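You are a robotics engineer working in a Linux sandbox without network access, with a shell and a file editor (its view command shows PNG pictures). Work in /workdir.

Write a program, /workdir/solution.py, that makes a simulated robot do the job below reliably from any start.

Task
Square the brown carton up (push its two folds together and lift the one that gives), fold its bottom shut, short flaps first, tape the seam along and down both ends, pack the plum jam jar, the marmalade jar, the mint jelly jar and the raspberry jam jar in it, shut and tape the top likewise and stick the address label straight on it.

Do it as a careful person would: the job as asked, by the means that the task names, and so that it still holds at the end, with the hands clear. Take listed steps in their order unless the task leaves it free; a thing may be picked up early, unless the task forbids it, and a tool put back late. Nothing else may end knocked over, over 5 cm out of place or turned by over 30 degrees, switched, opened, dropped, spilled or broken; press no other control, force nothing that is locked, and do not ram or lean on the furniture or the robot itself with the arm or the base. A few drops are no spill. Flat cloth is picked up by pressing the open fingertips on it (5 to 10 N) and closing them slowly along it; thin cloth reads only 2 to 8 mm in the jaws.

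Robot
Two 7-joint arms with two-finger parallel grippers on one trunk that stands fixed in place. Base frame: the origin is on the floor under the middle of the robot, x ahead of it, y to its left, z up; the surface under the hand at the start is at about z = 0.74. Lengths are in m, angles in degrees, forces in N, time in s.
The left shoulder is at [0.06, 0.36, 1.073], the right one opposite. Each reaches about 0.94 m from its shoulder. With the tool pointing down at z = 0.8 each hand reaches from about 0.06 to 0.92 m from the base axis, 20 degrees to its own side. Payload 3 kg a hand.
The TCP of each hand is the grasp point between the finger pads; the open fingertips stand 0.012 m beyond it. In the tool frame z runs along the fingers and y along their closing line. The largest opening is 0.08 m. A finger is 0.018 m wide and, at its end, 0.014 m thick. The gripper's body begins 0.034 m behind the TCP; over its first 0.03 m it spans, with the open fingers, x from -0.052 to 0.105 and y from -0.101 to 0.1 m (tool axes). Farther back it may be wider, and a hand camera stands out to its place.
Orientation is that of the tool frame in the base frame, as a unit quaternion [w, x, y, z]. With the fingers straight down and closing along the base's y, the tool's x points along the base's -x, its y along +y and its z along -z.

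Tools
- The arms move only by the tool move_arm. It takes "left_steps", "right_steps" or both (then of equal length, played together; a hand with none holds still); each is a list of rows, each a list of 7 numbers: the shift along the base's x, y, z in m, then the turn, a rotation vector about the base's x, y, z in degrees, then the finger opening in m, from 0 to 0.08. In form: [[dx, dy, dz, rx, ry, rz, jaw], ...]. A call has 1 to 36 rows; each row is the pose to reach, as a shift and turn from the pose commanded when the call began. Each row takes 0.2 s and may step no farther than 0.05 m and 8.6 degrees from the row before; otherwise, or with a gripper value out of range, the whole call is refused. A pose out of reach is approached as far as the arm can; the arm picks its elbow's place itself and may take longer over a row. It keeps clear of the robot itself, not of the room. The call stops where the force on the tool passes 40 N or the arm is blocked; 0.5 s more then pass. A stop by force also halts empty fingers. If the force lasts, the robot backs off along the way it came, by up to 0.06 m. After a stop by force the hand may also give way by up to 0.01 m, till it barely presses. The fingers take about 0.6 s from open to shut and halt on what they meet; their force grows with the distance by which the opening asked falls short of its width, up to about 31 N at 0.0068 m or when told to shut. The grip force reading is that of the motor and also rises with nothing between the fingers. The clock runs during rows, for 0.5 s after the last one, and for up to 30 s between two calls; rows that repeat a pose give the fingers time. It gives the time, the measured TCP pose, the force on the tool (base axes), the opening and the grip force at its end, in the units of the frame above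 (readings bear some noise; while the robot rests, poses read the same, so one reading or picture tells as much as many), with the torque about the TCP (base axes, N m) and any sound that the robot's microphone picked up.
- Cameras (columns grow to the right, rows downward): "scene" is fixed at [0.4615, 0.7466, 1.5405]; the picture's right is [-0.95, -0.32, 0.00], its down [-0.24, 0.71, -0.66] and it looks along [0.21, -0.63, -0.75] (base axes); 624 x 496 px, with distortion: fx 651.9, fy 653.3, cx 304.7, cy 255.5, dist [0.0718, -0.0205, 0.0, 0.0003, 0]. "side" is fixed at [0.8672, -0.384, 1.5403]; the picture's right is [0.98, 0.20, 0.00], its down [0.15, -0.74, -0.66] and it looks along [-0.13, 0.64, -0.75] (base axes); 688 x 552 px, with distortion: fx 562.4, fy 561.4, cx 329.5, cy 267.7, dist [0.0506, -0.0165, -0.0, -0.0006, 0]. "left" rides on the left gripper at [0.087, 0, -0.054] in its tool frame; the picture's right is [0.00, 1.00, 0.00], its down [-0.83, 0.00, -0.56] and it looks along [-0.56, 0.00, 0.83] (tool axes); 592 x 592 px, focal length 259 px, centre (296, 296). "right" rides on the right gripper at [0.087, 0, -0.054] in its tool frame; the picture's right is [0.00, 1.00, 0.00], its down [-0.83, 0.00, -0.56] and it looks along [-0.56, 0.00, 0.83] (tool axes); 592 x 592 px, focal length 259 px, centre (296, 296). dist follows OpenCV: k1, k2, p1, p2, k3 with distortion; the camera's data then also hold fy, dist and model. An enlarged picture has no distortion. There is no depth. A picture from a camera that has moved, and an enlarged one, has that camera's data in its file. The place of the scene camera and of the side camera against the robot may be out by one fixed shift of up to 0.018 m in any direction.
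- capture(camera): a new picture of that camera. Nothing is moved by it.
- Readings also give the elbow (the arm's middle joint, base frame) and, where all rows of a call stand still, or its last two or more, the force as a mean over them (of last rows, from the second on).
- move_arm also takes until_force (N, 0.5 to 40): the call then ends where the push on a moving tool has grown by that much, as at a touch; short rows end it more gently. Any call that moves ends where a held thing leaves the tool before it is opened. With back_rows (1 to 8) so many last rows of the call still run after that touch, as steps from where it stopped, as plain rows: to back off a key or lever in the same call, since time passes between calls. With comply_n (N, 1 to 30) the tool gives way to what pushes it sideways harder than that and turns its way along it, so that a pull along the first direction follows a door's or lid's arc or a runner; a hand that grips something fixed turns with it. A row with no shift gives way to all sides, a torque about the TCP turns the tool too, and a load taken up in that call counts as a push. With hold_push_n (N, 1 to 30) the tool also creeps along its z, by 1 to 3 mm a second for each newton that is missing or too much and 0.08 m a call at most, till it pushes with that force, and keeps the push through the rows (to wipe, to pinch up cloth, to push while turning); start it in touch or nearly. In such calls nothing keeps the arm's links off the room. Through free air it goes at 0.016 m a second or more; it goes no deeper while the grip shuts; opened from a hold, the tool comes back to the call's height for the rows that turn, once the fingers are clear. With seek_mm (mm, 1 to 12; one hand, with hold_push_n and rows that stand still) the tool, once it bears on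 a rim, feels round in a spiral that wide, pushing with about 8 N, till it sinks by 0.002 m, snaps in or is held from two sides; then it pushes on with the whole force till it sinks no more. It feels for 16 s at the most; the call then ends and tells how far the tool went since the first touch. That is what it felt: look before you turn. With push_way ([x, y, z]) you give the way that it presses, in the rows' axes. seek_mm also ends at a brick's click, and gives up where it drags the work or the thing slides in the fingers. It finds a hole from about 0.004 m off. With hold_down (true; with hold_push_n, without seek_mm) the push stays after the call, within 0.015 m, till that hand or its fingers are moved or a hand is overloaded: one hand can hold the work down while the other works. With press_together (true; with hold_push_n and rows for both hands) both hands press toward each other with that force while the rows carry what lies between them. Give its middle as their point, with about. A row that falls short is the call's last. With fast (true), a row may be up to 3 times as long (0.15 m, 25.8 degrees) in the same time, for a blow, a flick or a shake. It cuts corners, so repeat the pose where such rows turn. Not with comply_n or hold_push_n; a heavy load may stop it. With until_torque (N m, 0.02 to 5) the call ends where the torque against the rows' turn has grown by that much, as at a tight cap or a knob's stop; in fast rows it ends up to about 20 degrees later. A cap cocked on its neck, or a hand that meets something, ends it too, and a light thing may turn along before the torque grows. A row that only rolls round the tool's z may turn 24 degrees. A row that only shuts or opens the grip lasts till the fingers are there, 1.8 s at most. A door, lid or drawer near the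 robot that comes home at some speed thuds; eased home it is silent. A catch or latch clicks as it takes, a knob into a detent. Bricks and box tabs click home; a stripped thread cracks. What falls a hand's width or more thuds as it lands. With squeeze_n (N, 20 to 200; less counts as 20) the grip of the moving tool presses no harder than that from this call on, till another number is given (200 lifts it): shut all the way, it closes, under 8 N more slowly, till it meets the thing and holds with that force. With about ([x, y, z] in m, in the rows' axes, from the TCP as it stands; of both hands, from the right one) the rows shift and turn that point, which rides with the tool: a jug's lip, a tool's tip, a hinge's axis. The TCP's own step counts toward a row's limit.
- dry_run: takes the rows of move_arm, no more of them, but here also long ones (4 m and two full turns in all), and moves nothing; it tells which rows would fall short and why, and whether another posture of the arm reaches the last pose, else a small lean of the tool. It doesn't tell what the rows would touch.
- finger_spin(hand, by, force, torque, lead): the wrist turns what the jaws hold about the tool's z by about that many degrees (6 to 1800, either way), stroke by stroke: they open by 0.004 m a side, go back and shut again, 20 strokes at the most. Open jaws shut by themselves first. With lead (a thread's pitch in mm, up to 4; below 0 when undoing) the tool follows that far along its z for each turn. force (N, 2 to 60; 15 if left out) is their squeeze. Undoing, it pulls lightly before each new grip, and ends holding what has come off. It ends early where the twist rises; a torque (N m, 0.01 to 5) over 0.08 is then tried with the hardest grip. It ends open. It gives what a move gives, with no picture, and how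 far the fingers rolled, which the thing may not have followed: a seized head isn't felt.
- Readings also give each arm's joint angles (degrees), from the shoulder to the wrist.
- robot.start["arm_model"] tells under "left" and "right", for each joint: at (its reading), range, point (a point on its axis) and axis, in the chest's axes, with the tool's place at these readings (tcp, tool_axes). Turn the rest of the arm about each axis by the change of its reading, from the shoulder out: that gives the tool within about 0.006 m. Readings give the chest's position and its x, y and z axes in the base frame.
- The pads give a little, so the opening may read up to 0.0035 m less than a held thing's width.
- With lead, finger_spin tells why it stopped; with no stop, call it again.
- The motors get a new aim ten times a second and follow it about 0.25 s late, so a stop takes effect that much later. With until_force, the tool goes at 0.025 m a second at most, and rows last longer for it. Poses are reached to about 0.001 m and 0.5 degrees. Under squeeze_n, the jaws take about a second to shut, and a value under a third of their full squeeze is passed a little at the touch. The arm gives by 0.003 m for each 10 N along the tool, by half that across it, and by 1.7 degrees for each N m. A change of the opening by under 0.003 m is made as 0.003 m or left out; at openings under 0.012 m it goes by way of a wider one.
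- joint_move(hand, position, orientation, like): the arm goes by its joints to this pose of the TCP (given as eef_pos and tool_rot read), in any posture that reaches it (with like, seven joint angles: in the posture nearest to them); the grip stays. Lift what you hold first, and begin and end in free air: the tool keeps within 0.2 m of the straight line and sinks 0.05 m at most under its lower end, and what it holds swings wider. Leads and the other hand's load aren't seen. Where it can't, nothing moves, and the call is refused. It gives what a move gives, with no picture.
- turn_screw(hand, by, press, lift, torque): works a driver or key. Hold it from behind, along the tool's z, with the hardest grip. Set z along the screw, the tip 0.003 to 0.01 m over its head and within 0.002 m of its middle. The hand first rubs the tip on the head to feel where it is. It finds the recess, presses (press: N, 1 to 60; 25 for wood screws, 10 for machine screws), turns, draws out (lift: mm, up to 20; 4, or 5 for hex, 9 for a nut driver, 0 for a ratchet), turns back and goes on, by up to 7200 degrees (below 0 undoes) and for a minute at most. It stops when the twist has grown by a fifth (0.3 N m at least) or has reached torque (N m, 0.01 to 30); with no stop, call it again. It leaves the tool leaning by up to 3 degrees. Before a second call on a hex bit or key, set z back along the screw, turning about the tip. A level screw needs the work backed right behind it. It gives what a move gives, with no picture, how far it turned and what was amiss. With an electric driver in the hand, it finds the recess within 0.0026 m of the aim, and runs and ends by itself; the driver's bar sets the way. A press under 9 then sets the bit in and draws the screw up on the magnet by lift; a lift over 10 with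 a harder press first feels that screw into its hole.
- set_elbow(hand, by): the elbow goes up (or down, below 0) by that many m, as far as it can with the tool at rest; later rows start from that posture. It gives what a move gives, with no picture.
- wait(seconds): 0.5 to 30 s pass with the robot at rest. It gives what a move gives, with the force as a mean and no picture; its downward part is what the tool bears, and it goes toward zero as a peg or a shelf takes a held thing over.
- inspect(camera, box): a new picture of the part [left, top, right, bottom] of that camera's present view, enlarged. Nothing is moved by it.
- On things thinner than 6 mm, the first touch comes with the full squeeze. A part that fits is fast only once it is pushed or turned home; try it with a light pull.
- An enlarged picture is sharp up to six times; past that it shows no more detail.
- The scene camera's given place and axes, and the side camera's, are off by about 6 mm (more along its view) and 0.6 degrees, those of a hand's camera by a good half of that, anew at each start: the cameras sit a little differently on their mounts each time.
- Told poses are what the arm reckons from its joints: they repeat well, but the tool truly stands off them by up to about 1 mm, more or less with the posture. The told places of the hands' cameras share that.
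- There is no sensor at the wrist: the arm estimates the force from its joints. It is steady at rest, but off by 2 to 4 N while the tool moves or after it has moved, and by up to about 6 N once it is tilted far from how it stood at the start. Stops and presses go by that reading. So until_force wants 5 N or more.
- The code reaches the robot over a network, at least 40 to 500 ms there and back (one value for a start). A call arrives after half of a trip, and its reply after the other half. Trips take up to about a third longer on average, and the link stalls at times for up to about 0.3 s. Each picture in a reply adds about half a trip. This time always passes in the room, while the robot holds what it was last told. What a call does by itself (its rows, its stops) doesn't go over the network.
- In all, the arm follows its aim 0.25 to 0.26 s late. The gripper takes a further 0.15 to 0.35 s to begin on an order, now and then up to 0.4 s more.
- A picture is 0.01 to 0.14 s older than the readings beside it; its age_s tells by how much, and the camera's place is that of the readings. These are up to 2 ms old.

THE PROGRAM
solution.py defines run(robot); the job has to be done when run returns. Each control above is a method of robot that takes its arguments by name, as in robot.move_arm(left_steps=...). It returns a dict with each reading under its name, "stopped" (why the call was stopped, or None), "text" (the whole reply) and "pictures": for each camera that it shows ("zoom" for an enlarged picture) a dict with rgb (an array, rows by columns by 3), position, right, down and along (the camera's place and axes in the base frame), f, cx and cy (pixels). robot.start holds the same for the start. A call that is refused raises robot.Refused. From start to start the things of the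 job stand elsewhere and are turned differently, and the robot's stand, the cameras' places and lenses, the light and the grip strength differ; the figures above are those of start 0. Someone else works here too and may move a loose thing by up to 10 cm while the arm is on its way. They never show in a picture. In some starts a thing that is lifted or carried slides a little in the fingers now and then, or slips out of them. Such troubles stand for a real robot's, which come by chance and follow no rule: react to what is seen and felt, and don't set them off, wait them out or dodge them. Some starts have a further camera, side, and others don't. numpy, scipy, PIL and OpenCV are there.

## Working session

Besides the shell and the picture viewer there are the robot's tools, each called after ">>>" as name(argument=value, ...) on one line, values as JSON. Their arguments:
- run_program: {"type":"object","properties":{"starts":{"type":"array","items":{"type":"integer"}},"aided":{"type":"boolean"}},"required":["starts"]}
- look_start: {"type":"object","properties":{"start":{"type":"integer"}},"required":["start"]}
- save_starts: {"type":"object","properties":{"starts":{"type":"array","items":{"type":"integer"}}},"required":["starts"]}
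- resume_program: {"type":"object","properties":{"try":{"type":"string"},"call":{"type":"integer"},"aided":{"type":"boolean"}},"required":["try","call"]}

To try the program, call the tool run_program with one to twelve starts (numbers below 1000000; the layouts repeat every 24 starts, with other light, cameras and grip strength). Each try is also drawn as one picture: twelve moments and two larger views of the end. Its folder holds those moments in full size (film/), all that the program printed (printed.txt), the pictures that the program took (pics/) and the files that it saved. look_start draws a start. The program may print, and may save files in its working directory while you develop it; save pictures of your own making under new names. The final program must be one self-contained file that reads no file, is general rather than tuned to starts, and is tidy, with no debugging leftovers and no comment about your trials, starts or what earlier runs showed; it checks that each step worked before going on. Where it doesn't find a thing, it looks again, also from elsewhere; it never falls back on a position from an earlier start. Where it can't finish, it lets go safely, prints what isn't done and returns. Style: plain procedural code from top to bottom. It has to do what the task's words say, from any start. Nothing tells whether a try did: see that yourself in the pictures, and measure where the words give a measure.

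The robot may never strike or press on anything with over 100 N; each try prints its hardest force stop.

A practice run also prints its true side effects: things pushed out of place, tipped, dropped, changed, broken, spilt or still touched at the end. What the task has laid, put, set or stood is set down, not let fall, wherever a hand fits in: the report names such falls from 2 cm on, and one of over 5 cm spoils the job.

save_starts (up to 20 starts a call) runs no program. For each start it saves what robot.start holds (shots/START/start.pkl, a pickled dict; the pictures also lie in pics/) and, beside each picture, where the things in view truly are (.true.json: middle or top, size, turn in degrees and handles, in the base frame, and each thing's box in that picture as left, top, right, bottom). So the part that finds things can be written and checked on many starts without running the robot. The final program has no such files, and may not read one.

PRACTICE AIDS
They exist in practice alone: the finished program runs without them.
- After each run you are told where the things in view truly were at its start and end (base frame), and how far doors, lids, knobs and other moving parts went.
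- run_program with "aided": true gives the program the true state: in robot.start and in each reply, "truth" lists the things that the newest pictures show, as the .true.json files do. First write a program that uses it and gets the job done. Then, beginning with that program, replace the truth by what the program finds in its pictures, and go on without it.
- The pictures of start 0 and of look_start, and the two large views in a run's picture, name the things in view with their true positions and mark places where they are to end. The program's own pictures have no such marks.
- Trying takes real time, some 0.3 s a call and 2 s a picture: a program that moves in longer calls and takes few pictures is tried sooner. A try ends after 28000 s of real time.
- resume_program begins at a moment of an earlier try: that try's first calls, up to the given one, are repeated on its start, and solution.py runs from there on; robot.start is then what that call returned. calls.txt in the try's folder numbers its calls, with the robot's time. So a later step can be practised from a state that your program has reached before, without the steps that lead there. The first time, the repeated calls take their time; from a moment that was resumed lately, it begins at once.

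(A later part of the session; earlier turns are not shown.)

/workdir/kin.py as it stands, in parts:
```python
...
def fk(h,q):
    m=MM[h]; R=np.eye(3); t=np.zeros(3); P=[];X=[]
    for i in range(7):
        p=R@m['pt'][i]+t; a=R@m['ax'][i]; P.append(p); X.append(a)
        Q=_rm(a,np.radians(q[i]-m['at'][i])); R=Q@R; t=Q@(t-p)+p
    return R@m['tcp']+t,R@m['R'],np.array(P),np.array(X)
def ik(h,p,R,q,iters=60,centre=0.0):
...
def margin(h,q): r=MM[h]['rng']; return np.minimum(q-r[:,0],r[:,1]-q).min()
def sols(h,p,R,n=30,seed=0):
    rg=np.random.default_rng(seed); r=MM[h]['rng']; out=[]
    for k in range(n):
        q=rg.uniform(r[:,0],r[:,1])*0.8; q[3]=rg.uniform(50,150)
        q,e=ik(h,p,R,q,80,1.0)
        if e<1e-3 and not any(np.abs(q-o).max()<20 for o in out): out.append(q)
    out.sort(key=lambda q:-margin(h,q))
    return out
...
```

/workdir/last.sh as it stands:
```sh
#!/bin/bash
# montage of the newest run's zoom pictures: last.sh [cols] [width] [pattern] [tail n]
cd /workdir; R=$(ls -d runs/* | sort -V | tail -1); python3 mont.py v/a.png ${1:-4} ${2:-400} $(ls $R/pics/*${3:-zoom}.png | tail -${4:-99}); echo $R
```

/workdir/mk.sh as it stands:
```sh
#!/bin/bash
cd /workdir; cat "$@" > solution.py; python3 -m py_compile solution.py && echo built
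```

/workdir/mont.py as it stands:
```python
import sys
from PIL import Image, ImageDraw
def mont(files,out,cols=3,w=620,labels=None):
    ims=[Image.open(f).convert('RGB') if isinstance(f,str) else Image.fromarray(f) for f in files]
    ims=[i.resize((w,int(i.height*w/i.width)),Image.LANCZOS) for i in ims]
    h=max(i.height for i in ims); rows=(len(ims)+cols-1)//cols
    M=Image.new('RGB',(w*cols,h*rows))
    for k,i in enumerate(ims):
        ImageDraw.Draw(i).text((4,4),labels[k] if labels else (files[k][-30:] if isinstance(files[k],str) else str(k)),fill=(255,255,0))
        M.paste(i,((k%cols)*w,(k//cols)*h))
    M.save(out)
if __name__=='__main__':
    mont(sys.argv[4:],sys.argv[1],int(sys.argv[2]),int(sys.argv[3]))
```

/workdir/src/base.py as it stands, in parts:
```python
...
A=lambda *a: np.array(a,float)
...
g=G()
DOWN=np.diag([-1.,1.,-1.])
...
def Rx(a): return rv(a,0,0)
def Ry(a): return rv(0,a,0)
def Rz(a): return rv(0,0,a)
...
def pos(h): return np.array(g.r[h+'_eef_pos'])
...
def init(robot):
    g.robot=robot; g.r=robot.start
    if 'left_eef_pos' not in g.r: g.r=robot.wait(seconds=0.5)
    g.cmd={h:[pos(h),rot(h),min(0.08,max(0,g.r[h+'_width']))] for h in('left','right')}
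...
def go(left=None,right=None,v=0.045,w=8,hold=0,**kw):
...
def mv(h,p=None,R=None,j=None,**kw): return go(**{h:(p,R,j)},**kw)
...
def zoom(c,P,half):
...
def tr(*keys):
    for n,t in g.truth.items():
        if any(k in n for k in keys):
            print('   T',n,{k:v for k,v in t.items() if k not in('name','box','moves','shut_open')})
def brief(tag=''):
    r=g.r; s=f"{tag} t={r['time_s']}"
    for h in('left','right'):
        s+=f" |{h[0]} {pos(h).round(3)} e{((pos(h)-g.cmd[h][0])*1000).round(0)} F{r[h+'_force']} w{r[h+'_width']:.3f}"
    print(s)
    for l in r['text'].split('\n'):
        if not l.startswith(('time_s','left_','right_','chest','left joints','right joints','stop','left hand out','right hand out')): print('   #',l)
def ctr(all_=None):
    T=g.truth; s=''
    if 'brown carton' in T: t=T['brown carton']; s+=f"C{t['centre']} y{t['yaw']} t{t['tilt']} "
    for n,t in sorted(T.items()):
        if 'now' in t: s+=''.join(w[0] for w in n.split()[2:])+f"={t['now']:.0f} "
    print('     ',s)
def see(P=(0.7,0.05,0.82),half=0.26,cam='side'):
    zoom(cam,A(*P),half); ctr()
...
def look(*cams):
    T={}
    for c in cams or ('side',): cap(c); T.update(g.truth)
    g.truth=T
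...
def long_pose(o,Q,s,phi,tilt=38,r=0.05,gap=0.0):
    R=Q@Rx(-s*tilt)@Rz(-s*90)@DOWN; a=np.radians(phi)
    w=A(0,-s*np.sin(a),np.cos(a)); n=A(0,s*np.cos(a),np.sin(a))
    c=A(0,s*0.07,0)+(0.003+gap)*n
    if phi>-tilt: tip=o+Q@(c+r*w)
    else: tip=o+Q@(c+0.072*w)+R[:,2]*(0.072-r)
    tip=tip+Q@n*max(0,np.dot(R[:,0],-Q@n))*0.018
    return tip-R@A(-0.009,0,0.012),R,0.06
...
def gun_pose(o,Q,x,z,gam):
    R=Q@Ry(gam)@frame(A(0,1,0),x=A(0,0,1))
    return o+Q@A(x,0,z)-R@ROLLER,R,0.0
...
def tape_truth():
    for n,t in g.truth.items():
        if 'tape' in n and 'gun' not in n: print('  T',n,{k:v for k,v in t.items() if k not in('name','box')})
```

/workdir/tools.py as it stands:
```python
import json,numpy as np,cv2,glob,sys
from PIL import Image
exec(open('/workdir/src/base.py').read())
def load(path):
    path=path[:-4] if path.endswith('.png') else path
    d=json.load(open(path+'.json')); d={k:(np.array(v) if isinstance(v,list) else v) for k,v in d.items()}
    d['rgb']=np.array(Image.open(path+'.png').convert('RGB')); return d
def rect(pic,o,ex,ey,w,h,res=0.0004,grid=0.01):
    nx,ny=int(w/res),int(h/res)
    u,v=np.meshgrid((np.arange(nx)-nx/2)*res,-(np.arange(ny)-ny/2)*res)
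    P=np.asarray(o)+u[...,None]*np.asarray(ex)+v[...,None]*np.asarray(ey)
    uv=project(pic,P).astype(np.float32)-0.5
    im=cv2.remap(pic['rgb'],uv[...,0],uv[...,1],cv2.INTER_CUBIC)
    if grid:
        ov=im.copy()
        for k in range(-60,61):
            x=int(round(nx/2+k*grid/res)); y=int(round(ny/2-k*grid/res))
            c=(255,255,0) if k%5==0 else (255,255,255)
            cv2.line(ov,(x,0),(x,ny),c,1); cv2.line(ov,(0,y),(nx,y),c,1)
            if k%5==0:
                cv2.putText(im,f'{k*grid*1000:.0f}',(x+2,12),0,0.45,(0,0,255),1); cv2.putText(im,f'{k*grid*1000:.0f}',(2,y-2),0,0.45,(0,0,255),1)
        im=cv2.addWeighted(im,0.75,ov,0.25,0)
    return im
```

>>> resume_program(try="runs/026_start17", call=113, aided=true)

```text
start 17: the program ran to its end; ended at 235 s after 21 calls; force stops 0; side effects: jp carton front bottom is still touched; jp gun is still touched; picture: runs/028_start17/film.png
truly, at the start (base frame, m): brown carton middle [0.74, 0.12, 0.742], turned -90.0 degrees; plum jam jar middle [0.615, 0.32, 0.773], turned -100.0 degrees; brown carton inside top [0.698, 0.12, 0.813], turned -90.0 degrees; marmalade jar middle [0.615, 0.405, 0.773], turned -88.0 degrees; mint jelly jar middle [0.7, 0.32, 0.773], turned -76.0 degrees; raspberry jam jar middle [0.7, 0.405, 0.773], turned -64.0 degrees; address label middle [0.808, 0.37, 0.815], turned -90.0 degrees; brown carton back bottom flap middle [0.656, -0.02, 0.751], turned to 0.0 degrees (shut 90.0, open 0.0); brown carton right bottom flap middle [0.66, -0.05, 0.744], turned to -0.0 degrees (shut 90.0, open 0.0); brown carton back wall middle [0.74, -0.02, 0.751], turned to 178.0 degrees (shut 90.0, open 0.0); brown carton front bottom flap middle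 [0.656, 0.12, 0.742], turned to 0.0 degrees (shut 90.0, open 0.0); brown carton back top flap middle [0.824, -0.02, 0.751], turned to 0.0 degrees (shut 90.0, open 0.0); brown carton left bottom flap middle [0.66, 0.15, 0.748], turned to 0.0 degrees (shut 90.0, open 0.0); brown carton left wall middle [0.74, 0.15, 0.748], turned to 2.0 degrees (shut 90.0, open 0.0); brown carton front top flap middle [0.824, 0.12, 0.742], turned to 0.0 degrees (shut 90.0, open 0.0); brown carton left top flap middle [0.82, 0.15, 0.748], turned to 0.0 degrees (shut 90.0, open 0.0)
truly, at the end (base frame, m): brown carton middle [0.665, 0.124, 0.859], turned 173.0 degrees; plum jam jar middle [0.615, 0.323, 0.773], turned -99.0 degrees; brown carton inside top [0.656, 0.053, 0.901], turned 173.0 degrees; marmalade jar middle [0.615, 0.405, 0.773], turned -88.0 degrees; mint jelly jar middle [0.7, 0.32, 0.773], turned -76.0 degrees; raspberry jam jar middle [0.7, 0.405, 0.773], turned -64.0 degrees; address label middle [0.808, 0.37, 0.815], turned -90.0 degrees; brown carton front bottom flap middle [0.661, 0.089, 0.907], turned to 90.3 degrees (shut 90.0, open 0.0); red tape gun middle [0.455, 0.079, 0.969], turned -9.0 degrees; brown carton left bottom flap middle [0.719, 0.046, 0.903], turned to 90.0 degrees (shut 90.0, open 0.0); brown carton right bottom flap middle [0.587, 0.06, 0.903], turned to 90.0 degrees (shut 90.0, open 0.0); brown carton back bottom flap middle [0.645, 0.018, 0.907], turned to 90.3 degrees (shut 90.0, open 0.0); brown carton right wall middle [0.552, 0.066, 0.859], turned to 87.5 degrees (shut 90.0, open 0.0); brown carton left wall middle [0.754, 0.04, 0.859], turned to 87.5 degrees (shut 90.0, open 0.0); brown carton back wall middle [0.641, -0.018, 0.859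], turned to 92.5 degrees (shut 90.0, open 0.0); brown carton front top flap middle [0.665, 0.123, 0.775], turned to 0.9 degrees (shut 90.0, open 0.0)
truly, parts that move: brown carton back bottom flap turns from 90 (shut) to 0 (open) degrees: 0 at the start, 0 to 90.3 on the way, 90.3 at the end; brown carton right bottom flap turns from 90 (shut) to 0 (open) degrees: -0 at the start, -0 to 90 on the way, 90 at the end; brown carton back wall turns from 90 (shut) to 0 (open) degrees: 178 at the start, 92.5 to 178 on the way, 92.5 at the end; brown carton front bottom flap turns from 90 (shut) to 0 (open) degrees: 0 at the start, 0 to 90.4 on the way, 90.3 at the end; brown carton back top flap turns from 90 (shut) to 0 (open) degrees: 0 at the start, 0 to 0 on the way, 0 at the end; brown carton left bottom flap turns from 90 (shut) to 0 (open) degrees: 0 at the start, 0 to 90 on the way, 90 at the end; brown carton left wall turns from 90 (shut) to 0 (open) degrees: 2 at the start, 2 to 87.5 on the way, 87.5 at the end; brown carton front top flap turns from 90 (shut) to 0 (open) degrees: 0 at the start, 0 to 0.9 on the way, 0.9 at the end
wall t=214.6 |l [0.601 0.06  0.923] e[ 0. -0.  0.] F[-0.4, 0.1, 13.6] w0.029 |r [0.793 0.031 1.034] e[ 2. -1.  1.] F[3.8, -1.0, -4.4] w0.022
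[0.2, -0.71, -0.07]
up t=217.0 |l [0.6   0.06  0.923] e[-0. -0.  0.] F[-0.6, -0.3, 13.5] w0.029 |r [0.793 0.031 1.089] e[ 2. -1.  0.] F[4.6, 1.2, -4.6] w0.022
   # heard: rip
corner t=218.9 |l [0.601 0.06  0.923] e[ 0. -0.  0.] F[0.5, -0.6, 13.1] w0.029 |r [0.754 0.039 1.106] e[-1.  1.  4.] F[0.1, 0.4, 3.5] w0.022
   # heard: rip, rip
mid t=220.6 |l [0.6   0.06  0.923] e[-0. -0.  0.] F[0.4, -0.1, 12.9] w0.029 |r [0.685 0.048 1.106] e[0. 0. 4.] F[1.3, 0.4, 4.4] w0.022
   # heard: rip
free t=221.5 |l [0.58  0.06  0.977] e[-1.  0. -7.] F[-0.2, -0.7, -1.2] w0.029 |r [0.685 0.048 1.106] e[0. 0. 4.] F[1.1, 0.9, 3.7] w0.022
[0.4, 0.12, -0.08]
      C[0.664, 0.123, 0.859] y172.0 t90 bbf=90 bw=92 fbf=90 lbf=90 lw=88 rbf=90 rtf=-0 rw=88 
side t=227.3 |l [0.658 0.107 0.924] e[-1.  1.  7.] F[-8.6, 0.4, 28.1] w0.060 |r [0.684 0.048 1.106] e[-0.  1.  4.] F[0.0, 0.5, 3.9] w0.022
end t=231.7 |l [0.658 0.107 0.924] e[-1.  1.  7.] F[-8.0, 0.2, 28.0] w0.060 |r [0.42  0.085 1.051] e[ 0. -0.  0.] F[-0.7, -0.4, 0.7] w0.022
   # heard: rip, rip
[-0.07, -0.35, 0.1]
down t=234.4 |l [0.66  0.107 0.924] e[1. 1. 7.] F[-3.4, -0.3, 27.3] w0.060 |r [0.411 0.086 0.98 ] e[-2. -0. -2.] F[-5.9, 0.9, -4.5] w0.022
   # heard: rip
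[0.45, 0.81, -0.01]
   T brown carton inside {'top': [0.656, 0.053, 0.901], 'size': [0.188, 0.128], 'yaw': 173.0}
   T red tape gun {'centre': [0.455, 0.079, 0.969], 'size': [0.307, 0.125, 0.058], 'yaw': -9.0, 'tilt': 90, 'foot_top_z': [0.827, 1.111], 'handles': [[0.371, 0.091, 1.011]]}
```

```bash
cd /workdir && ./last.sh 4 400 zoom 8
```

```text
runs/028_start17
```

View /workdir/v/a.png

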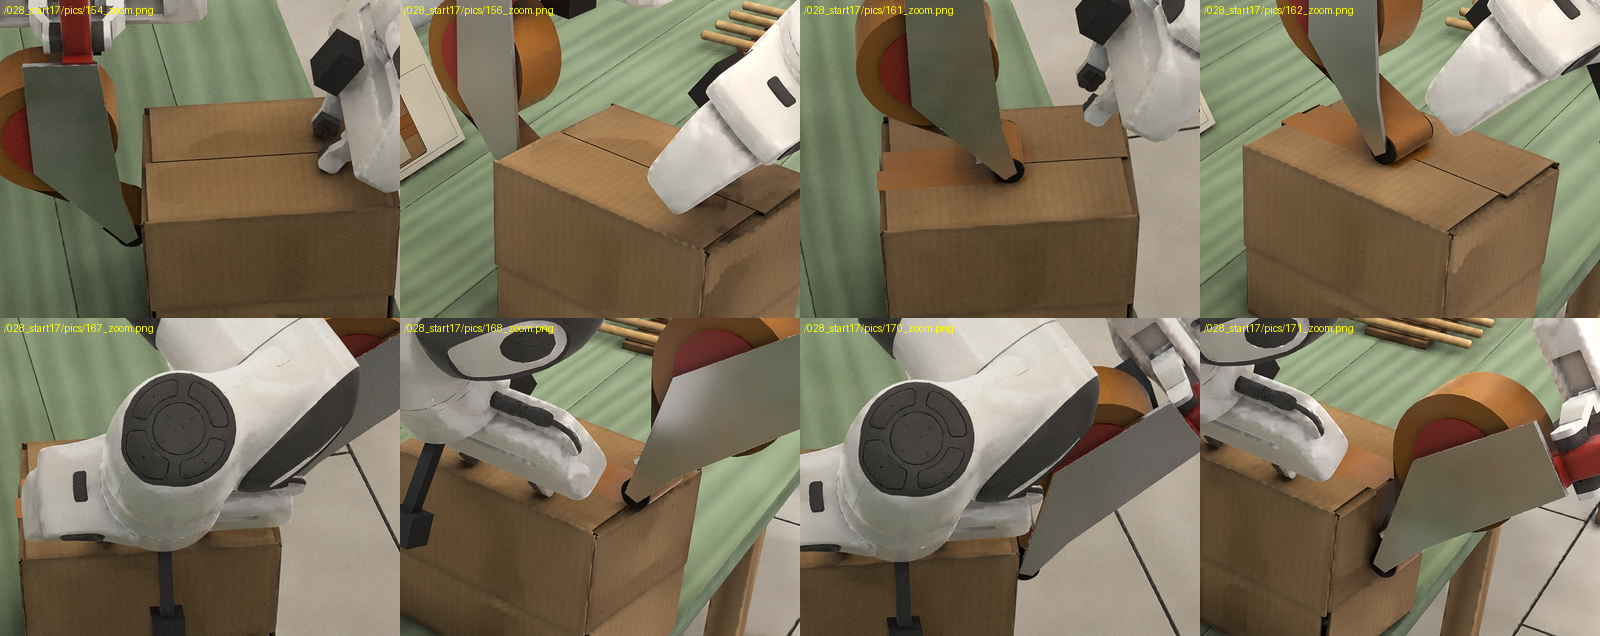

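```bash
cd /workdir && tail -3 runs/028_start17/calls.txt; cat > src/e1.py <<'E'
def run(robot):
    init(robot); g.cmd['right'][2]=0
    o,Q=A(0.654,0.052,0.907),Rz(-8); o=o+Q@A(-0.003,0,0)
    P=lambda x,z,gam=0: gun_pose(o,Q,x,z,gam)
    def show(tag,x=0.05):
        brief(tag); print(g.r['right_torque']); zoom('scene',o+A(x,0.015,-0.04),0.08); tape_truth()
    go(left=long_pose(o,Q,1,90,r=0.03,gap=-0.006),right=P(-0.107,-0.06,-55))
    for gam,x in((-45,0),(-38,0),(-32,0.002),(-26,0.004),(-20,0.007)):
        go(right=P(-0.107-x,-0.06,gam),w=3,hold=1); show(gam,-0.1)
    go(right=P(-0.15,-0.06,-20),v=0.01); show('away',-0.1)
    go(right=P(-0.18,0.05,-20)); show('away',-0.1)
    mv('left',pos('left')+A(0,0.1,0.15)); zoom('side',o,0.16); tape_truth(); ctr()
E
./mk.sh src/base.py src/e1.py
```

```text
132 234.4 s move_arm
133 234.5 s inspect
134 234.6 s inspect
built
```

>>> resume_program(try="runs/028_start17", call=134, aided=true)

```text
start 17: the program ran to its end; ended at 248 s after 19 calls; force stops 0; side effects: jp gun is still touched; picture: runs/029_start17/film.png
truly, at the start (base frame, m): brown carton middle [0.74, 0.12, 0.742], turned -90.0 degrees; plum jam jar middle [0.615, 0.32, 0.773], turned -100.0 degrees; brown carton inside top [0.698, 0.12, 0.813], turned -90.0 degrees; marmalade jar middle [0.615, 0.405, 0.773], turned -88.0 degrees; mint jelly jar middle [0.7, 0.32, 0.773], turned -76.0 degrees; raspberry jam jar middle [0.7, 0.405, 0.773], turned -64.0 degrees; address label middle [0.808, 0.37, 0.815], turned -90.0 degrees; brown carton back bottom flap middle [0.656, -0.02, 0.751], turned to 0.0 degrees (shut 90.0, open 0.0); brown carton right bottom flap middle [0.66, -0.05, 0.744], turned to -0.0 degrees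 (shut 90.0, open 0.0); brown carton back wall middle [0.74, -0.02, 0.751], turned to 178.0 degrees (shut 90.0, open 0.0); brown carton front bottom flap middle [0.656, 0.12, 0.742], turned to 0.0 degrees (shut 90.0, open 0.0); brown carton back top flap middle [0.824, -0.02, 0.751], turned to 0.0 degrees (shut 90.0, open 0.0); brown carton left bottom flap middle [0.66, 0.15, 0.748], turned to 0.0 degrees (shut 90.0, open 0.0); brown carton left wall middle [0.74, 0.15, 0.748], turned to 2.0 degrees (shut 90.0, open 0.0); brown carton front top flap middle [0.824, 0.12, 0.742], turned to 0.0 degrees (shut 90.0, open 0.0); brown carton left top flap middle [0.82, 0.15, 0.748], turned to 0.0 degrees (shut 90.0, open 0.0)
truly, at the end (base frame, m): brown carton middle [0.663, 0.135, 0.859], turned 173.0 degrees; plum jam jar middle [0.615, 0.323, 0.773], turned -99.0 degrees; brown carton inside top [0.653, 0.064, 0.901], turned 173.0 degrees; marmalade jar middle [0.615, 0.405, 0.773], turned -88.0 degrees; mint jelly jar middle [0.7, 0.32, 0.773], turned -76.0 degrees; raspberry jam jar middle [0.7, 0.405, 0.773], turned -64.0 degrees; address label middle [0.808, 0.37, 0.815], turned -90.0 degrees; red tape gun middle [0.475, 0.077, 1.114], turned -12.0 degrees; brown carton front bottom flap middle [0.658, 0.1, 0.907], turned to 90.3 degrees (shut 90.0, open 0.0); brown carton right bottom flap middle [0.585, 0.071, 0.903], turned to 90.0 degrees (shut 90.0, open 0.0); brown carton left bottom flap middle [0.716, 0.057, 0.903], turned to 90.0 degrees (shut 90.0, open 0.0); brown carton back bottom flap middle [0.643, 0.029, 0.907], turned to 90.3 degrees (shut 90.0, open 0.0); brown carton right wall middle [0.549, 0.077, 0.859], turned to 87.6 degrees (shut 90.0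, open 0.0); brown carton left wall middle [0.751, 0.051, 0.859], turned to 87.6 degrees (shut 90.0, open 0.0); brown carton back wall middle [0.638, -0.007, 0.859], turned to 92.4 degrees (shut 90.0, open 0.0); brown carton front top flap middle [0.662, 0.134, 0.775], turned to 1.5 degrees (shut 90.0, open 0.0)
truly, parts that move: brown carton back bottom flap turns from 90 (shut) to 0 (open) degrees: 0 at the start, 0 to 90.3 on the way, 90.3 at the end; brown carton right bottom flap turns from 90 (shut) to 0 (open) degrees: -0 at the start, -0 to 90 on the way, 90 at the end; brown carton back wall turns from 90 (shut) to 0 (open) degrees: 178 at the start, 92.4 to 178 on the way, 92.4 at the end; brown carton front bottom flap turns from 90 (shut) to 0 (open) degrees: 0 at the start, 0 to 90.4 on the way, 90.3 at the end; brown carton back top flap turns from 90 (shut) to 0 (open) degrees: 0 at the start, 0 to 0 on the way, 0 at the end; brown carton left bottom flap turns from 90 (shut) to 0 (open) degrees: 0 at the start, 0 to 90 on the way, 90 at the end; brown carton left wall turns from 90 (shut) to 0 (open) degrees: 2 at the start, 2 to 87.6 on the way, 87.6 at the end; brown carton front top flap turns from 90 (shut) to 0 (open) degrees: 0 at the start, 0 to 1.5 on the way, 1.5 at the end
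-45 t=237.0 |l [0.66  0.107 0.923] e[1. 1. 4.] F[-1.5, -0.2, 35.4] w0.060 |r [0.438 0.083 1.002] e[-1.  1. -1.] F[-4.6, 0.5, -5.1] w0.022
[0.38, 1.05, 0.2]
-38 t=238.7 |l [0.66  0.107 0.923] e[1. 1. 4.] F[0.0, -0.6, 34.4] w0.060 |r [0.455 0.082 1.016] e[-3.  3.  1.] F[-11.4, 3.4, 2.1] w0.022
   # heard: snap
[0.1, 1.0, -0.13]
-32 t=240.0 |l [0.66  0.107 0.923] e[1. 1. 4.] F[0.1, -0.1, 34.4] w0.060 |r [0.469 0.081 1.026] e[-5.  4.  3.] F[-15.3, 3.4, 4.1] w0.023
[0.46, 1.04, -0.38]
-26 t=241.3 |l [0.66  0.107 0.923] e[1. 1. 4.] F[0.1, 0.3, 34.6] w0.060 |r [0.486 0.079 1.036] e[-5.  4.  6.] F[-14.3, 2.9, 9.6] w0.023
[0.43, 1.05, -0.02]
-20 t=242.7 |l [0.66  0.107 0.923] e[1. 1. 4.] F[1.2, -0.2, 33.9] w0.060 |r [0.502 0.078 1.043] e[-4.  6.  9.] F[-14.9, 3.6, 17.0] w0.024
[0.1, 1.08, 0.08]
away t=244.2 |l [0.66  0.107 0.923] e[1. 1. 4.] F[-1.0, -0.1, 35.2] w0.060 |r [0.473 0.079 1.036] e[2. 1. 2.] F[-1.4, 1.4, -4.7] w0.022
[0.4, 0.18, -0.06]
away t=245.5 |l [0.66  0.107 0.923] e[1. 1. 4.] F[-0.8, 0.4, 35.1] w0.060 |r [0.443 0.083 1.147] e[2. 1. 3.] F[-0.3, 0.0, -4.6] w0.022
[0.34, 0.12, 0.04]
      C[0.663, 0.135, 0.859] y173.0 t90 bbf=90 bw=92 fbf=90 ftf=2 lbf=90 lw=88 rbf=90 rw=88
```

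```bash
cd /workdir && ./last.sh 4 400 zoom 8
```

```text
runs/029_start17
```

View /workdir/v/a.png

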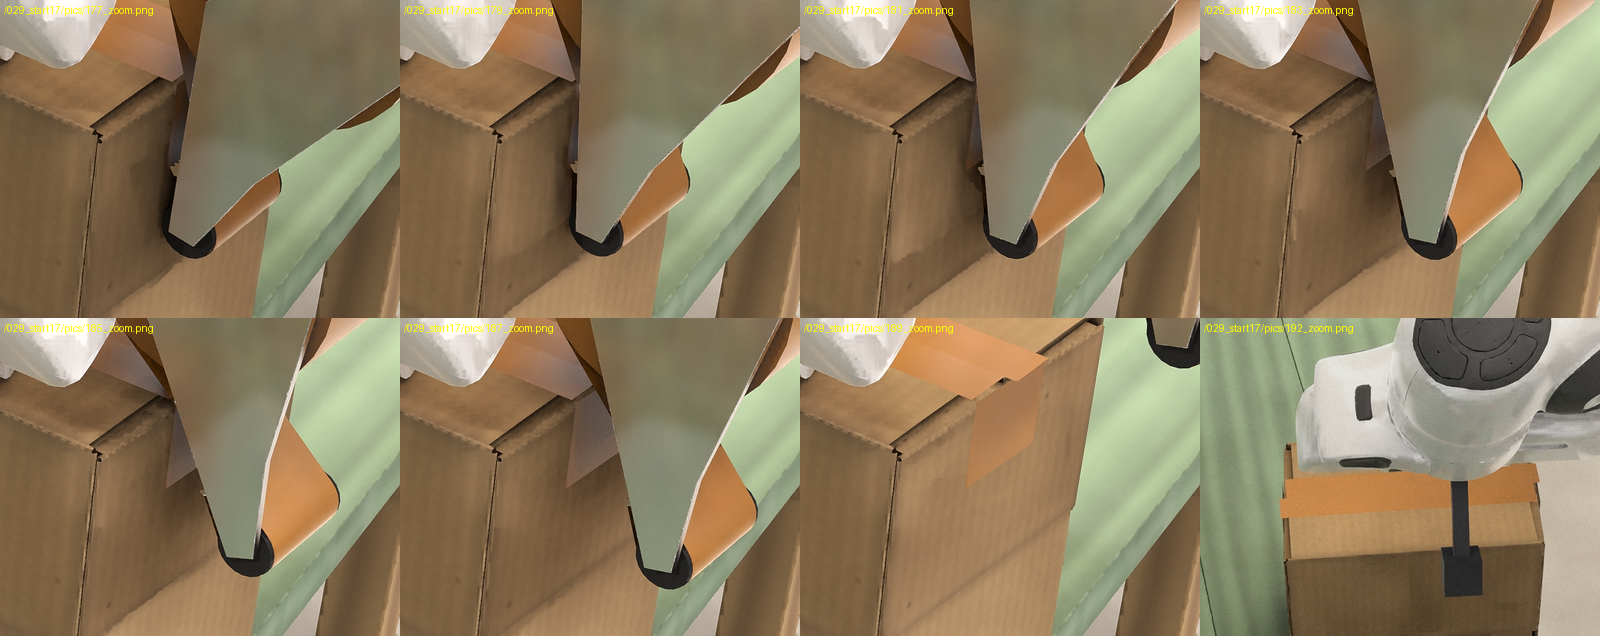

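```bash
cd /workdir
cat kin.py; cat /tmp/k2.py | head -20; tail -2 runs/029_start17/calls.txt
```

```text
import pickle,numpy as np
from tools import *
M=pickle.load(open('/workdir/shots/17/start.pkl','rb'))['arm_model']
CH=A(0,0,1.073)
def _rm(a,t):
    K=np.array([[0,-a[2],a[1]],[a[2],0,-a[0]],[-a[1],a[0],0]]); return np.eye(3)+np.sin(t)*K+(1-np.cos(t))*K@K
MM={h:dict(at=np.array(M[h]['at']),rng=np.array(M[h]['range']),pt=np.array(M[h]['point'])+CH,ax=np.array([unit(a) for a in M[h]['axis']]),tcp=np.array(M[h]['tcp'])+CH,R=Rot.from_matrix(np.array(M[h]['tool_axes']).T).as_matrix()) for h in M}
def fk(h,q):
    m=MM[h]; R=np.eye(3); t=np.zeros(3); P=[];X=[]
    for i in range(7):
        p=R@m['pt'][i]+t; a=R@m['ax'][i]; P.append(p); X.append(a)
        Q=_rm(a,np.radians(q[i]-m['at'][i])); R=Q@R; t=Q@(t-p)+p
    return R@m['tcp']+t,R@m['R'],np.array(P),np.array(X)
def ik(h,p,R,q,iters=60,centre=0.0):
    m=MM[h]; q=np.array(q,float); mid=m['rng'].mean(1); half=(m['rng'][:,1]-m['rng'][:,0])/2
    for it in range(iters):
        pp,RR,P,X=fk(h,q)
        e=np.r_[p-pp,0.3*Rot.from_matrix(R@RR.T).as_rotvec()]
        if np.linalg.norm(e)<1e-4 and (centre==0 or it>iters//2): break
        J=np.vstack([np.cross(X,pp-P).T,0.3*X.T])
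        Ji=J.T@np.linalg.inv(J@J.T+1e-4*np.eye(6))
        d=np.degrees(Ji@e)
        if centre and it<iters//2:
            u=(q-mid)/half; d+=(np.eye(7)-Ji@J)@(-centre*u**5*10)
        s=np.abs(d).max(); d*=min(1,12/s) if s>0 else 1
        q=np.clip(q+d,m['rng'][:,0],m['rng'][:,1])
    pp,RR,P,X=fk(h,q)
    return q,np.linalg.norm(np.r_[p-pp,0.3*Rot.from_matrix(R@RR.T).as_rotvec()])
def margin(h,q): r=MM[h]['rng']; return np.minimum(q-r[:,0],r[:,1]-q).min()
def sols(h,p,R,n=30,seed=0):
    rg=np.random.default_rng(seed); r=MM[h]['rng']; out=[]
    for k in range(n):
        q=rg.uniform(r[:,0],r[:,1])*0.8; q[3]=rg.uniform(50,150)
        q,e=ik(h,p,R,q,80,1.0)
        if e<1e-3 and not any(np.abs(q-o).max()<20 for o in out): out.append(q)
    out.sort(key=lambda q:-margin(h,q))
    return out
def show(h,p,R,n=30,k=6):
    for q in sols(h,p,R,n)[:k]:
        P=fk(h,q)[2]; print('  ',q.round(0),'m',margin(h,q).round(0),'elbow',P[3].round(2),'wrist',P[4].round(2))
import sys; sys.path.insert(0,'/workdir')
from kin import *
SH={'left':A(0.06,0.36,1.073),'right':A(0.06,-0.36,1.073)}
def need(h,p,R):
    d=p-0.207*R[:,2]-SH[h]; par=d@R[:,2]; perp=np.linalg.norm(d-par*R[:,2]); return np.hypot(perp-0.088,par)
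for cx in(0.63,0.67):
  for cy in(0.0,0.03):
    for psi in(0,-10,-20):
        Q=Rz(psi); s=f'{cx} {cy} {psi}: '
        for zr in(0.907,0.843):
            o=A(cx,cy,zr)
            s+=' gun %.3f'%need('right',*gun_pose(o,Q,0.135,-0.06,0)[:2])
            s+=' Lfar %.3f'%need('left',o+Q@A(0.1,0,0.08),DOWN)
            s+=' Lsplay %.3f'%need('left',o+Q@A(0.155,0,-0.02),DOWN)
            s+=' Rfar %.3f |'%need('right',o+Q@A(0.155,0,-0.02),DOWN)
        print(s)
152 247.3 s capture
153 247.4 s inspect
```

```bash
cd /workdir && cat >> src/base.py <<'E'
def put_gun(p,R):
    go(right=[(A(0.55,-0.22,1.15),),(p+A(0,0,0.2),R),(p+A(0,0,0.02),)]); mv('right',p,v=0.01,hold=1); brief('put')
    mv('right',j=0.06,hold=3); mv('right',p+A(0,0,0.2))
def squeeze_pose(c,Q,s,beta,gap,lean=20,gx=-0.03,gz=0.005,tilt=45):
    B=Q@Ry(beta); R=B@Ry(lean-90)@Rx(-s*tilt)@Rz(-s*90)@DOWN
    return c+B@A(gx,s*(0.073+gap),gz)-R@A(-0.009,0,0.012),R,0.04
def tip_over(c,Q,end):
    both=lambda L: dict(left=[squeeze_pose(c_,Q_,1,b,gp) for c_,Q_,b,gp in L],right=[squeeze_pose(c_,Q_,-1,b,gp) for c_,Q_,b,gp in L])
    go(**both([(c+A(-0.05,0,0.17),Q,20,0.03)])); brief(); print(g.r['left_joint angles'],g.r['right_joint angles'])
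    go(**both([(c,Q,0,0.02)])); brief();print(g.r['left_joint angles'],g.r['right_joint angles'])
    go(**both([(c,Q,0,-0.005)]),v=0.01,hold=2); brief(); see()
    L=[]
    for b in np.linspace(0,90,19):
        u=b/90; a=np.radians(b); m=c*(1-u)+end*u
        L.append((A(m[0],m[1],0.74+0.103*np.sin(a)+0.119*np.cos(a)+0.004),Q,b,-0.005))
    go(**both(L[:10])); brief(); see()
    go(**both(L[10:]+[(L[-1][0]-A(0,0,0.005),Q,90,-0.005)]),hold=1); brief(); see();print(g.r['left_joint angles'],g.r['right_joint angles'])
    go(**both([(L[-1][0],Q,90,0.02),(L[-1][0]+A(-0.05,0,0.15),Q,80,0.04)])); see()
E
cat > src/e1.py <<'E'
def run(robot):
    init(robot); g.cmd['right'][2]=0
    put_gun(A(0.703,-0.310,0.769),Rz(10)@DOWN); look(); tr('gun')
    Q=Rz(-7); c=A(0.653,0.064,0.859)+Q@A(-0.003,0,0)
    tip_over(c,Q,A(0.65,0.04,0))
E
./mk.sh src/base.py src/e1.py
```

```text
built
```

>>> resume_program(try="runs/029_start17", call=153, aided=true)

```text
start 17: the program ran to its end; ended at 277 s after 16 calls; force stops 0; side effects: none; picture: runs/030_start17/film.png
truly, at the start (base frame, m): brown carton middle [0.74, 0.12, 0.742], turned -90.0 degrees; plum jam jar middle [0.615, 0.32, 0.773], turned -100.0 degrees; brown carton inside top [0.698, 0.12, 0.813], turned -90.0 degrees; marmalade jar middle [0.615, 0.405, 0.773], turned -88.0 degrees; mint jelly jar middle [0.7, 0.32, 0.773], turned -76.0 degrees; raspberry jam jar middle [0.7, 0.405, 0.773], turned -64.0 degrees; address label middle [0.808, 0.37, 0.815], turned -90.0 degrees; brown carton back bottom flap middle [0.656, -0.02, 0.751], turned to 0.0 degrees (shut 90.0, open 0.0); brown carton right bottom flap middle [0.66, -0.05, 0.744], turned to -0.0 degrees (shut 90.0, open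 0.0); brown carton back wall middle [0.74, -0.02, 0.751], turned to 178.0 degrees (shut 90.0, open 0.0); brown carton front bottom flap middle [0.656, 0.12, 0.742], turned to 0.0 degrees (shut 90.0, open 0.0); brown carton back top flap middle [0.824, -0.02, 0.751], turned to 0.0 degrees (shut 90.0, open 0.0); brown carton left bottom flap middle [0.66, 0.15, 0.748], turned to 0.0 degrees (shut 90.0, open 0.0); brown carton left wall middle [0.74, 0.15, 0.748], turned to 2.0 degrees (shut 90.0, open 0.0); brown carton front top flap middle [0.824, 0.12, 0.742], turned to 0.0 degrees (shut 90.0, open 0.0); brown carton left top flap middle [0.82, 0.15, 0.748], turned to 0.0 degrees (shut 90.0, open 0.0)
truly, at the end (base frame, m): brown carton middle [0.662, 0.134, 0.859], turned 173.0 degrees; plum jam jar middle [0.615, 0.323, 0.773], turned -99.0 degrees; brown carton inside top [0.653, 0.063, 0.901], turned 173.0 degrees; marmalade jar middle [0.615, 0.405, 0.773], turned -88.0 degrees; mint jelly jar middle [0.7, 0.32, 0.773], turned -76.0 degrees; raspberry jam jar middle [0.7, 0.405, 0.773], turned -64.0 degrees; address label middle [0.808, 0.37, 0.815], turned -90.0 degrees; brown carton front bottom flap middle [0.658, 0.099, 0.907], turned to 90.3 degrees (shut 90.0, open 0.0); brown carton right bottom flap middle [0.585, 0.07, 0.903], turned to 90.0 degrees (shut 90.0, open 0.0); brown carton back bottom flap middle [0.643, 0.028, 0.907], turned to 90.3 degrees (shut 90.0, open 0.0); brown carton back wall middle [0.638, -0.008, 0.859], turned to 92.4 degrees (shut 90.0, open 0.0); brown carton right wall middle [0.549, 0.076, 0.859], turned to 87.6 degrees (shut 90.0, open 0.0); brown carton left bottom flap middle [0.716, 0.056, 0.903], turned to 90.0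 degrees (shut 90.0, open 0.0); brown carton front top flap middle [0.662, 0.134, 0.775], turned to 0.9 degrees (shut 90.0, open 0.0); brown carton left wall middle [0.751, 0.05, 0.859], turned to 87.6 degrees (shut 90.0, open 0.0); brown carton right top flap middle [0.549, 0.076, 0.779], turned to -0.0 degrees (shut 90.0, open 0.0)
truly, parts that move: brown carton back bottom flap turns from 90 (shut) to 0 (open) degrees: 0 at the start, 0 to 90.3 on the way, 90.3 at the end; brown carton right bottom flap turns from 90 (shut) to 0 (open) degrees: -0 at the start, -0 to 90 on the way, 90 at the end; brown carton back wall turns from 90 (shut) to 0 (open) degrees: 178 at the start, 92.4 to 178 on the way, 92.4 at the end; brown carton front bottom flap turns from 90 (shut) to 0 (open) degrees: 0 at the start, 0 to 90.3 on the way, 90.3 at the end; brown carton back top flap turns from 90 (shut) to 0 (open) degrees: 0 at the start, 0 to 0 on the way, 0 at the end; brown carton left bottom flap turns from 90 (shut) to 0 (open) degrees: 0 at the start, 0 to 90 on the way, 90 at the end; brown carton left wall turns from 90 (shut) to 0 (open) degrees: 2 at the start, 2 to 87.6 on the way, 87.6 at the end; brown carton front top flap turns from 90 (shut) to 0 (open) degrees: 0 at the start, 0 to 1.5 on the way, 0.9 at the end
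put t=255.4 |l [0.658 0.207 1.06 ] e[0. 0. 0.] F[0.2, -0.6, 0.0] w0.060 |r [ 0.702 -0.311  0.77 ] e[-1. -1.  0.] F[-1.5, 0.7, -3.0] w0.022
   T red tape gun {'centre': [0.739, -0.288, 0.769], 'size': [0.307, 0.125, 0.058], 'yaw': 10.0, 'tilt': 0, 'foot_top_z': [0.74, 0.798], 'handles': [[0.65, -0.32, 0.769]]}
 t=263.7 |l [0.587 0.185 1.045] e[0. 0. 0.] F[-0.4, 0.8, 1.0] w0.040 |r [ 0.557 -0.05   1.045] e[-0. -1. -0.] F[-0.4, 1.8, 0.3] w0.040
[-113.0, 7.6, 125.3, 138.3, 94.6, 36.9, -186.9] [28.9, -0.1, 4.8, 130.1, 140.3, 15.8, -206.3]
  REACH ['right hand out of reach, approached as far as the arm can: row 4 (row 4: joint 5, 7 at its end (1 is at the shoulder); short by 0.012 m and 2.0 degrees)']
 t=267.7 |l [0.623 0.177 0.901] e[-8.  2. 37.] F[-2.3, 0.9, 0.3] w0.040 |r [ 0.593 -0.042  0.912] e[0. 0. 0.] F[-2.1, -0.2, 0.2] w0.040
[-107.3, -44.3, 114.8, 136.2, 138.9, 82.9, -208.3] [93.3, 40.0, -62.2, 132.4, 164.0, 51.7, -208.7]
  REACH ['right hand out of reach, approached as far as the arm can: row 2 (row 2: joint 5, 7 at its end (1 is at the shoulder); short by 0.011 m and 2.0 degrees)']
 t=269.5 |l [0.622 0.169 0.901] e[-7. 18. 36.] F[-0.7, 0.3, 0.5] w0.040 |r [ 0.597 -0.039  0.906] e[0. 0. 0.] F[-0.7, -0.6, 0.2] w0.040
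      C[0.663, 0.135, 0.859] y173.0 t90 bbf=90 bw=92 fbf=90 ftf=2 lbf=90 lw=88 rbf=90 rtf=-0 rw=88 
  REACH ['right hand out of reach, approached as far as the arm can: row 1 (row 1: joint 5, 7 at its end (1 is at the shoulder); short by 0.02 m and 3.0 degrees)']
 t=270.6 |l [0.622 0.169 0.903] e[-20.  32. -25.] F[-0.4, 0.5, -0.4] w0.040 |r [ 0.599 -0.038  0.903] e[0. 0. 0.] F[-0.6, 1.9, 0.3] w0.040
      C[0.663, 0.135, 0.859] y173.0 t90 bbf=90 bw=92 fbf=90 ftf=2 lbf=90 lw=88 rbf=90 rtf=-0 rw=88 
 t=274.6 |l [0.646 0.154 0.849] e[-20.  32. -25.] F[-0.4, 0.6, 1.0] w0.040 |r [ 0.645 -0.042  0.873] e[-0.  1. -1.] F[-0.7, 0.8, 0.5] w0.040
      C[0.662, 0.134, 0.859] y173.0 t90 bbf=90 bw=92 fbf=90 ftf=1 lbf=90 lw=88 rbf=90 rtf=-0 rw=88 
[-114.9, -52.3, 118.6, 117.4, 108.6, 78.3, -159.3] [55.0, 46.9, -45.3, 100.2, 87.6, 78.2, -104.9]
      C[0.662, 0.134, 0.859] y173.0 t90 bbf=90 bw=92 fbf=90 ftf=1 lbf=90 lw=88 rbf=90 rtf=-0 rw=88
```

```bash
cd /workdir && ./last.sh 4 400 zoom 4
```

```text
runs/030_start17
```

View /workdir/v/a.png

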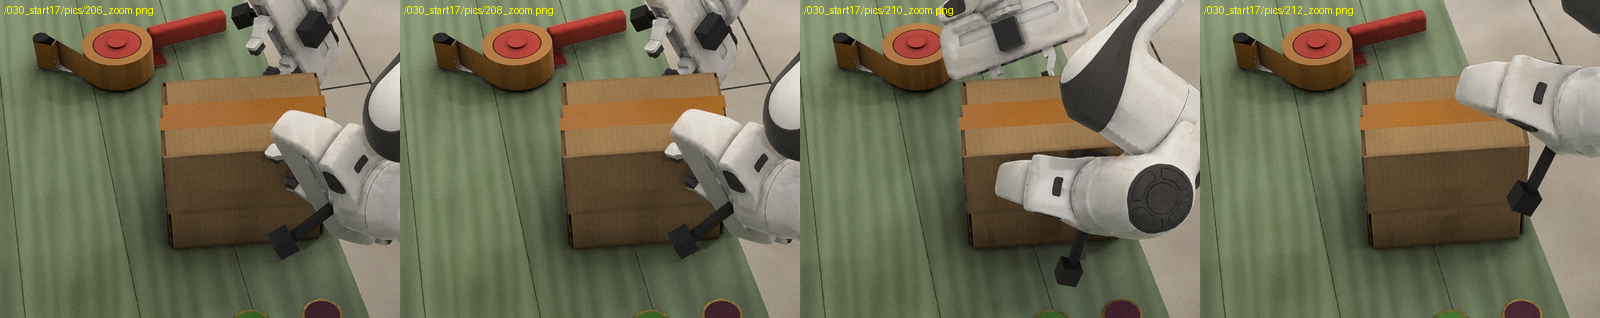

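```bash
cd /workdir && cat tools.py | head -20; cat > /tmp/k3.py <<'E'
import sys; sys.path.insert(0,'/workdir')
from kin import *
Q=Rz(-7); c=A(0.65,0.05,0.859)
for lean in (20,35):
  for h,s in(('left',1),('right',-1)):
    print(h,lean)
    p,R,_=squeeze_pose(c,Q,s,0,0,lean)
    for q in sols(h,p,R,40)[:5]:
        q0=q.copy(); m=999
        for b in range(0,91,10):
            p,R,_=squeeze_pose(c,Q,s,b,0,lean); q,e=ik(h,p,R,q,30,0.3); m=min(m,margin(h,q) if e<1e-3 else -1)
        print('  ',q0.round(0),'->',q.round(0),round(m),fk(h,q0)[2][3].round(2))
E
python3 /tmp/k3.py
```

```text
import json,numpy as np,cv2,glob,sys
from PIL import Image
exec(open('/workdir/src/base.py').read())
def load(path):
    path=path[:-4] if path.endswith('.png') else path
    d=json.load(open(path+'.json')); d={k:(np.array(v) if isinstance(v,list) else v) for k,v in d.items()}
    d['rgb']=np.array(Image.open(path+'.png').convert('RGB')); return d
def rect(pic,o,ex,ey,w,h,res=0.0004,grid=0.01):
    nx,ny=int(w/res),int(h/res)
    u,v=np.meshgrid((np.arange(nx)-nx/2)*res,-(np.arange(ny)-ny/2)*res)
    P=np.asarray(o)+u[...,None]*np.asarray(ex)+v[...,None]*np.asarray(ey)
    uv=project(pic,P).astype(np.float32)-0.5
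    im=cv2.remap(pic['rgb'],uv[...,0],uv[...,1],cv2.INTER_CUBIC)
    if grid:
        ov=im.copy()
        for k in range(-60,61):
            x=int(round(nx/2+k*grid/res)); y=int(round(ny/2-k*grid/res))
            c=(255,255,0) if k%5==0 else (255,255,255)
            cv2.line(ov,(x,0),(x,ny),c,1); cv2.line(ov,(0,y),(nx,y),c,1)
            if k%5==0:
left 20
   [-55.  71.  71. 119. 123.  13.  81.] -> [-17.  96. 125.  35. 107. -33. 118.] -1 [0.3  0.57 1.15]
   [-31.  38.  43. 126. 124.  42. 109.] -> [-17.  96. 125.  35. 107. -33. 118.] -1 [0.3  0.44 1.29]
   [ 121.  -91. -114.  134.  -21.  -24. -156.] -> [ 141.  -62. -118.   96.   -6.   60.  -75.] 9 [0.29 0.59 1.04]
   [ -57.   88.   62.  133.  -31.  -25. -144.] -> [-33.  54.  53.  96.   6.  60. -82.] 8 [0.29 0.59 1.05]
   [ -99.  -64.  114.  134.  159.   90. -202.] -> [-125.  -66.  112.   90.   93.  109. -115.] 5 [0.18 0.08 1.18]
right 20
   [ 156.  -44. -130.  125.  163.   43.   79.] -> [ 164.  -78. -118.   43.  164.  -33.  119.] -1 [ 0.32 -0.41  1.26]
   [-35.  57.  60. 123. 164.  39.  64.] -> [ -4.  81.  64.  33. 164. -33. 119.] -1 [ 0.34 -0.47  1.21]
left 35
   [-52.  73.  73. 113. 130.  -3.  86.] -> [-17.  93. 129.  34. 101. -33. 119.] -1 [0.31 0.55 1.14]
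   [ -99.  -62.  111.  132.  145.   85. -188.] -> [-134.  -70.  114.   78.   92.  120. -102.] 19 [0.18 0.08 1.2 ]
   [ 124.  -79. -111.  135.    2.  -19. -154.] -> [ 145.  -70. -117.   83.   -7.   76.  -63.] 14 [0.3  0.58 1.11]
   [ -56.   79.   70.  135.    5.  -19. -157.] -> [-21.  55.  40.  83.  17.  78. -77.] 14 [0.3  0.58 1.1 ]
   [ 126.  -75. -117.  134.  -22.  -19. -130.] -> [ 144.  -71. -116.   83.  -10.   76.  -62.] 14 [0.3  0.57 1.12]
right 35
   [  99.   65.  -68.  128.  163.   57. -177.] -> [ 51.  51. -46.  92.  86.  92. -91.] 2 [ 0.09 -0.05  1.18]
   [ -80.  -66.  112.  128.  163.   57. -177.] -> [-120.  -62.  117.   92.  100.  104.  -91.] 1 [ 0.09 -0.05  1.17]
   [  71.   35.  -42.  125.  157.   45. -209.] -> [ 46.  47. -39.  92.  81.  88. -91.] 6 [ 0.19 -0.16  1.3 ]
   [ 10.  29.  19. 121. 158.  34. 119.] -> [ -4.  89. 105.  31. 118. -33. 119.] -1 [ 0.27 -0.3   1.31]
   [-20.  41.  47. 119. 164.  28.  95.] -> [ -4.  89. 105.  31. 118. -33. 119.] -1 [ 0.31 -0.39  1.28]
```

```bash
cd /workdir && sed -i 's/for lean in (20,35)/for lean in (45,55,65)/; s/\[:5\]/[:4]/' /tmp/k3.py && python3 /tmp/k3.py
```

```text
left 45
   [-100.  -60.  110.  129.  135.   83. -179.] -> [-139.  -73.  116.   68.   94.  127.  -92.] 25 [0.19 0.09 1.21]
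   [  80.   60.  -70.  129.  135.   83. -179.] -> [ 34.  64. -47.  69.  78. 117. -91.] 29 [0.19 0.09 1.21]
   [ 127.  -69. -114.  134.   -6.  -12. -132.] -> [ 148.  -76. -115.   74.   -9.   87.  -56.] 16 [0.3  0.56 1.16]
   [ -54.   69.   67.  134.   -1.  -12. -136.] -> [-20.  61.  41.  74.  15.  88. -68.] 21 [0.3  0.56 1.16]
right 45
   [  71.   35.  -41.  123.  145.   41. -194.] -> [ 39.  50. -33.  86.  79.  94. -82.] 18 [ 0.19 -0.16  1.3 ]
   [ -85.  -59.  114.  126.  150.   56. -170.] -> [-124.  -65.  119.   86.  101.  112.  -83.] 14 [ 0.11 -0.07  1.21]
   [  97.   63.  -68.  127.  151.   57. -167.] -> [ 46.  54. -43.  86.  86. 100. -83.] 13 [ 0.1  -0.06  1.19]
   [ 132.  -87. -109.  117. -151.   23.    9.] -> [ 144.  -81. -107.   91.  -17.   61.  -39.] 12 [ 0.33 -0.54  1.06]
left 55
   [-102.  -58.  110.  126.  125.   81. -170.] -> [-146.  -77.  118.   58.   97.  133.  -80.] 18 [0.2  0.1  1.22]
   [  78.   59.  -71.  127.  126.   83. -169.] -> [ 27.  68. -42.  58.  78. 123. -80.] 31 [0.19 0.1  1.21]
   [ -44.   50.   65.  124.   67.    5. -178.] -> [-10.  63.  26.  62.  27. 101. -66.] 33 [0.3  0.49 1.25]
   [ 129.  -61. -113.  131.   19.   -3. -141.] -> [ 152.  -80. -115.   63.   -7.   97.  -49.] 12 [0.3  0.54 1.2 ]
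right 55
   [  71.   35.  -43.  122.  133.   40. -176.] -> [ 34.  54. -30.  80.  79. 101. -74.] 31 [ 0.19 -0.16  1.3 ]
   [ -87.  -56.  114.  125.  139.   56. -159.] -> [-129.  -68.  120.   80.  103.  119.  -74.] 25 [ 0.12 -0.08  1.22]
   [ -43.   75.   66.  114. -138.   14.   16.] -> [-30.  75.  65.  85.   0.  67. -42.] 23 [ 0.34 -0.52  1.12]
   [  95.   61.  -69.  125.  140.   60. -155.] -> [ 41.  58. -40.  80.  86. 107. -75.] 25 [ 0.11 -0.06  1.2 ]
left 65
   [ -36.   41.   55.  124.   57.   16. -156.] -> [ -7.  71.  26.  50.  30. 111. -56.] 28 [0.3  0.45 1.28]
   [-105.  -57.  110.  123.  116.   83. -160.] -> [-153.  -82.  121.   46.  103.  138.  -67.] 11 [0.21 0.11 1.22]
   [  45.   30.  -34.  121.   97.   55. -167.] -> [ 14.  71. -20.  47.  67. 124. -66.] 28 [0.25 0.24 1.31]
   [  11.   26.    4.  121.   86.   40. -168.] -> [  4.  69.   2.  48.  49. 117. -62.] 30 [0.27 0.32 1.32]
right 65
   [  56.   30.  -28.  119.  118.   35. -164.] -> [ 25.  56. -19.  75.  75. 104. -65.] 43 [ 0.22 -0.2   1.31]
   [  21.   28.   10.  117.  114.   22. -173.] -> [  9.  54.   5.  76.  59.  93. -62.] 36 [ 0.26 -0.27  1.31]
   [ -90.  -55.  114.  123.  129.   60. -147.] -> [-134.  -71.  122.   75.  107.  125.  -65.] 28 [ 0.13 -0.08  1.23]
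   [ -35.   63.   56.  111. -119.    2.   14.] -> [-27.  76.  62.  79.   7.  75. -39.] 23 [ 0.35 -0.48  1.17]
```

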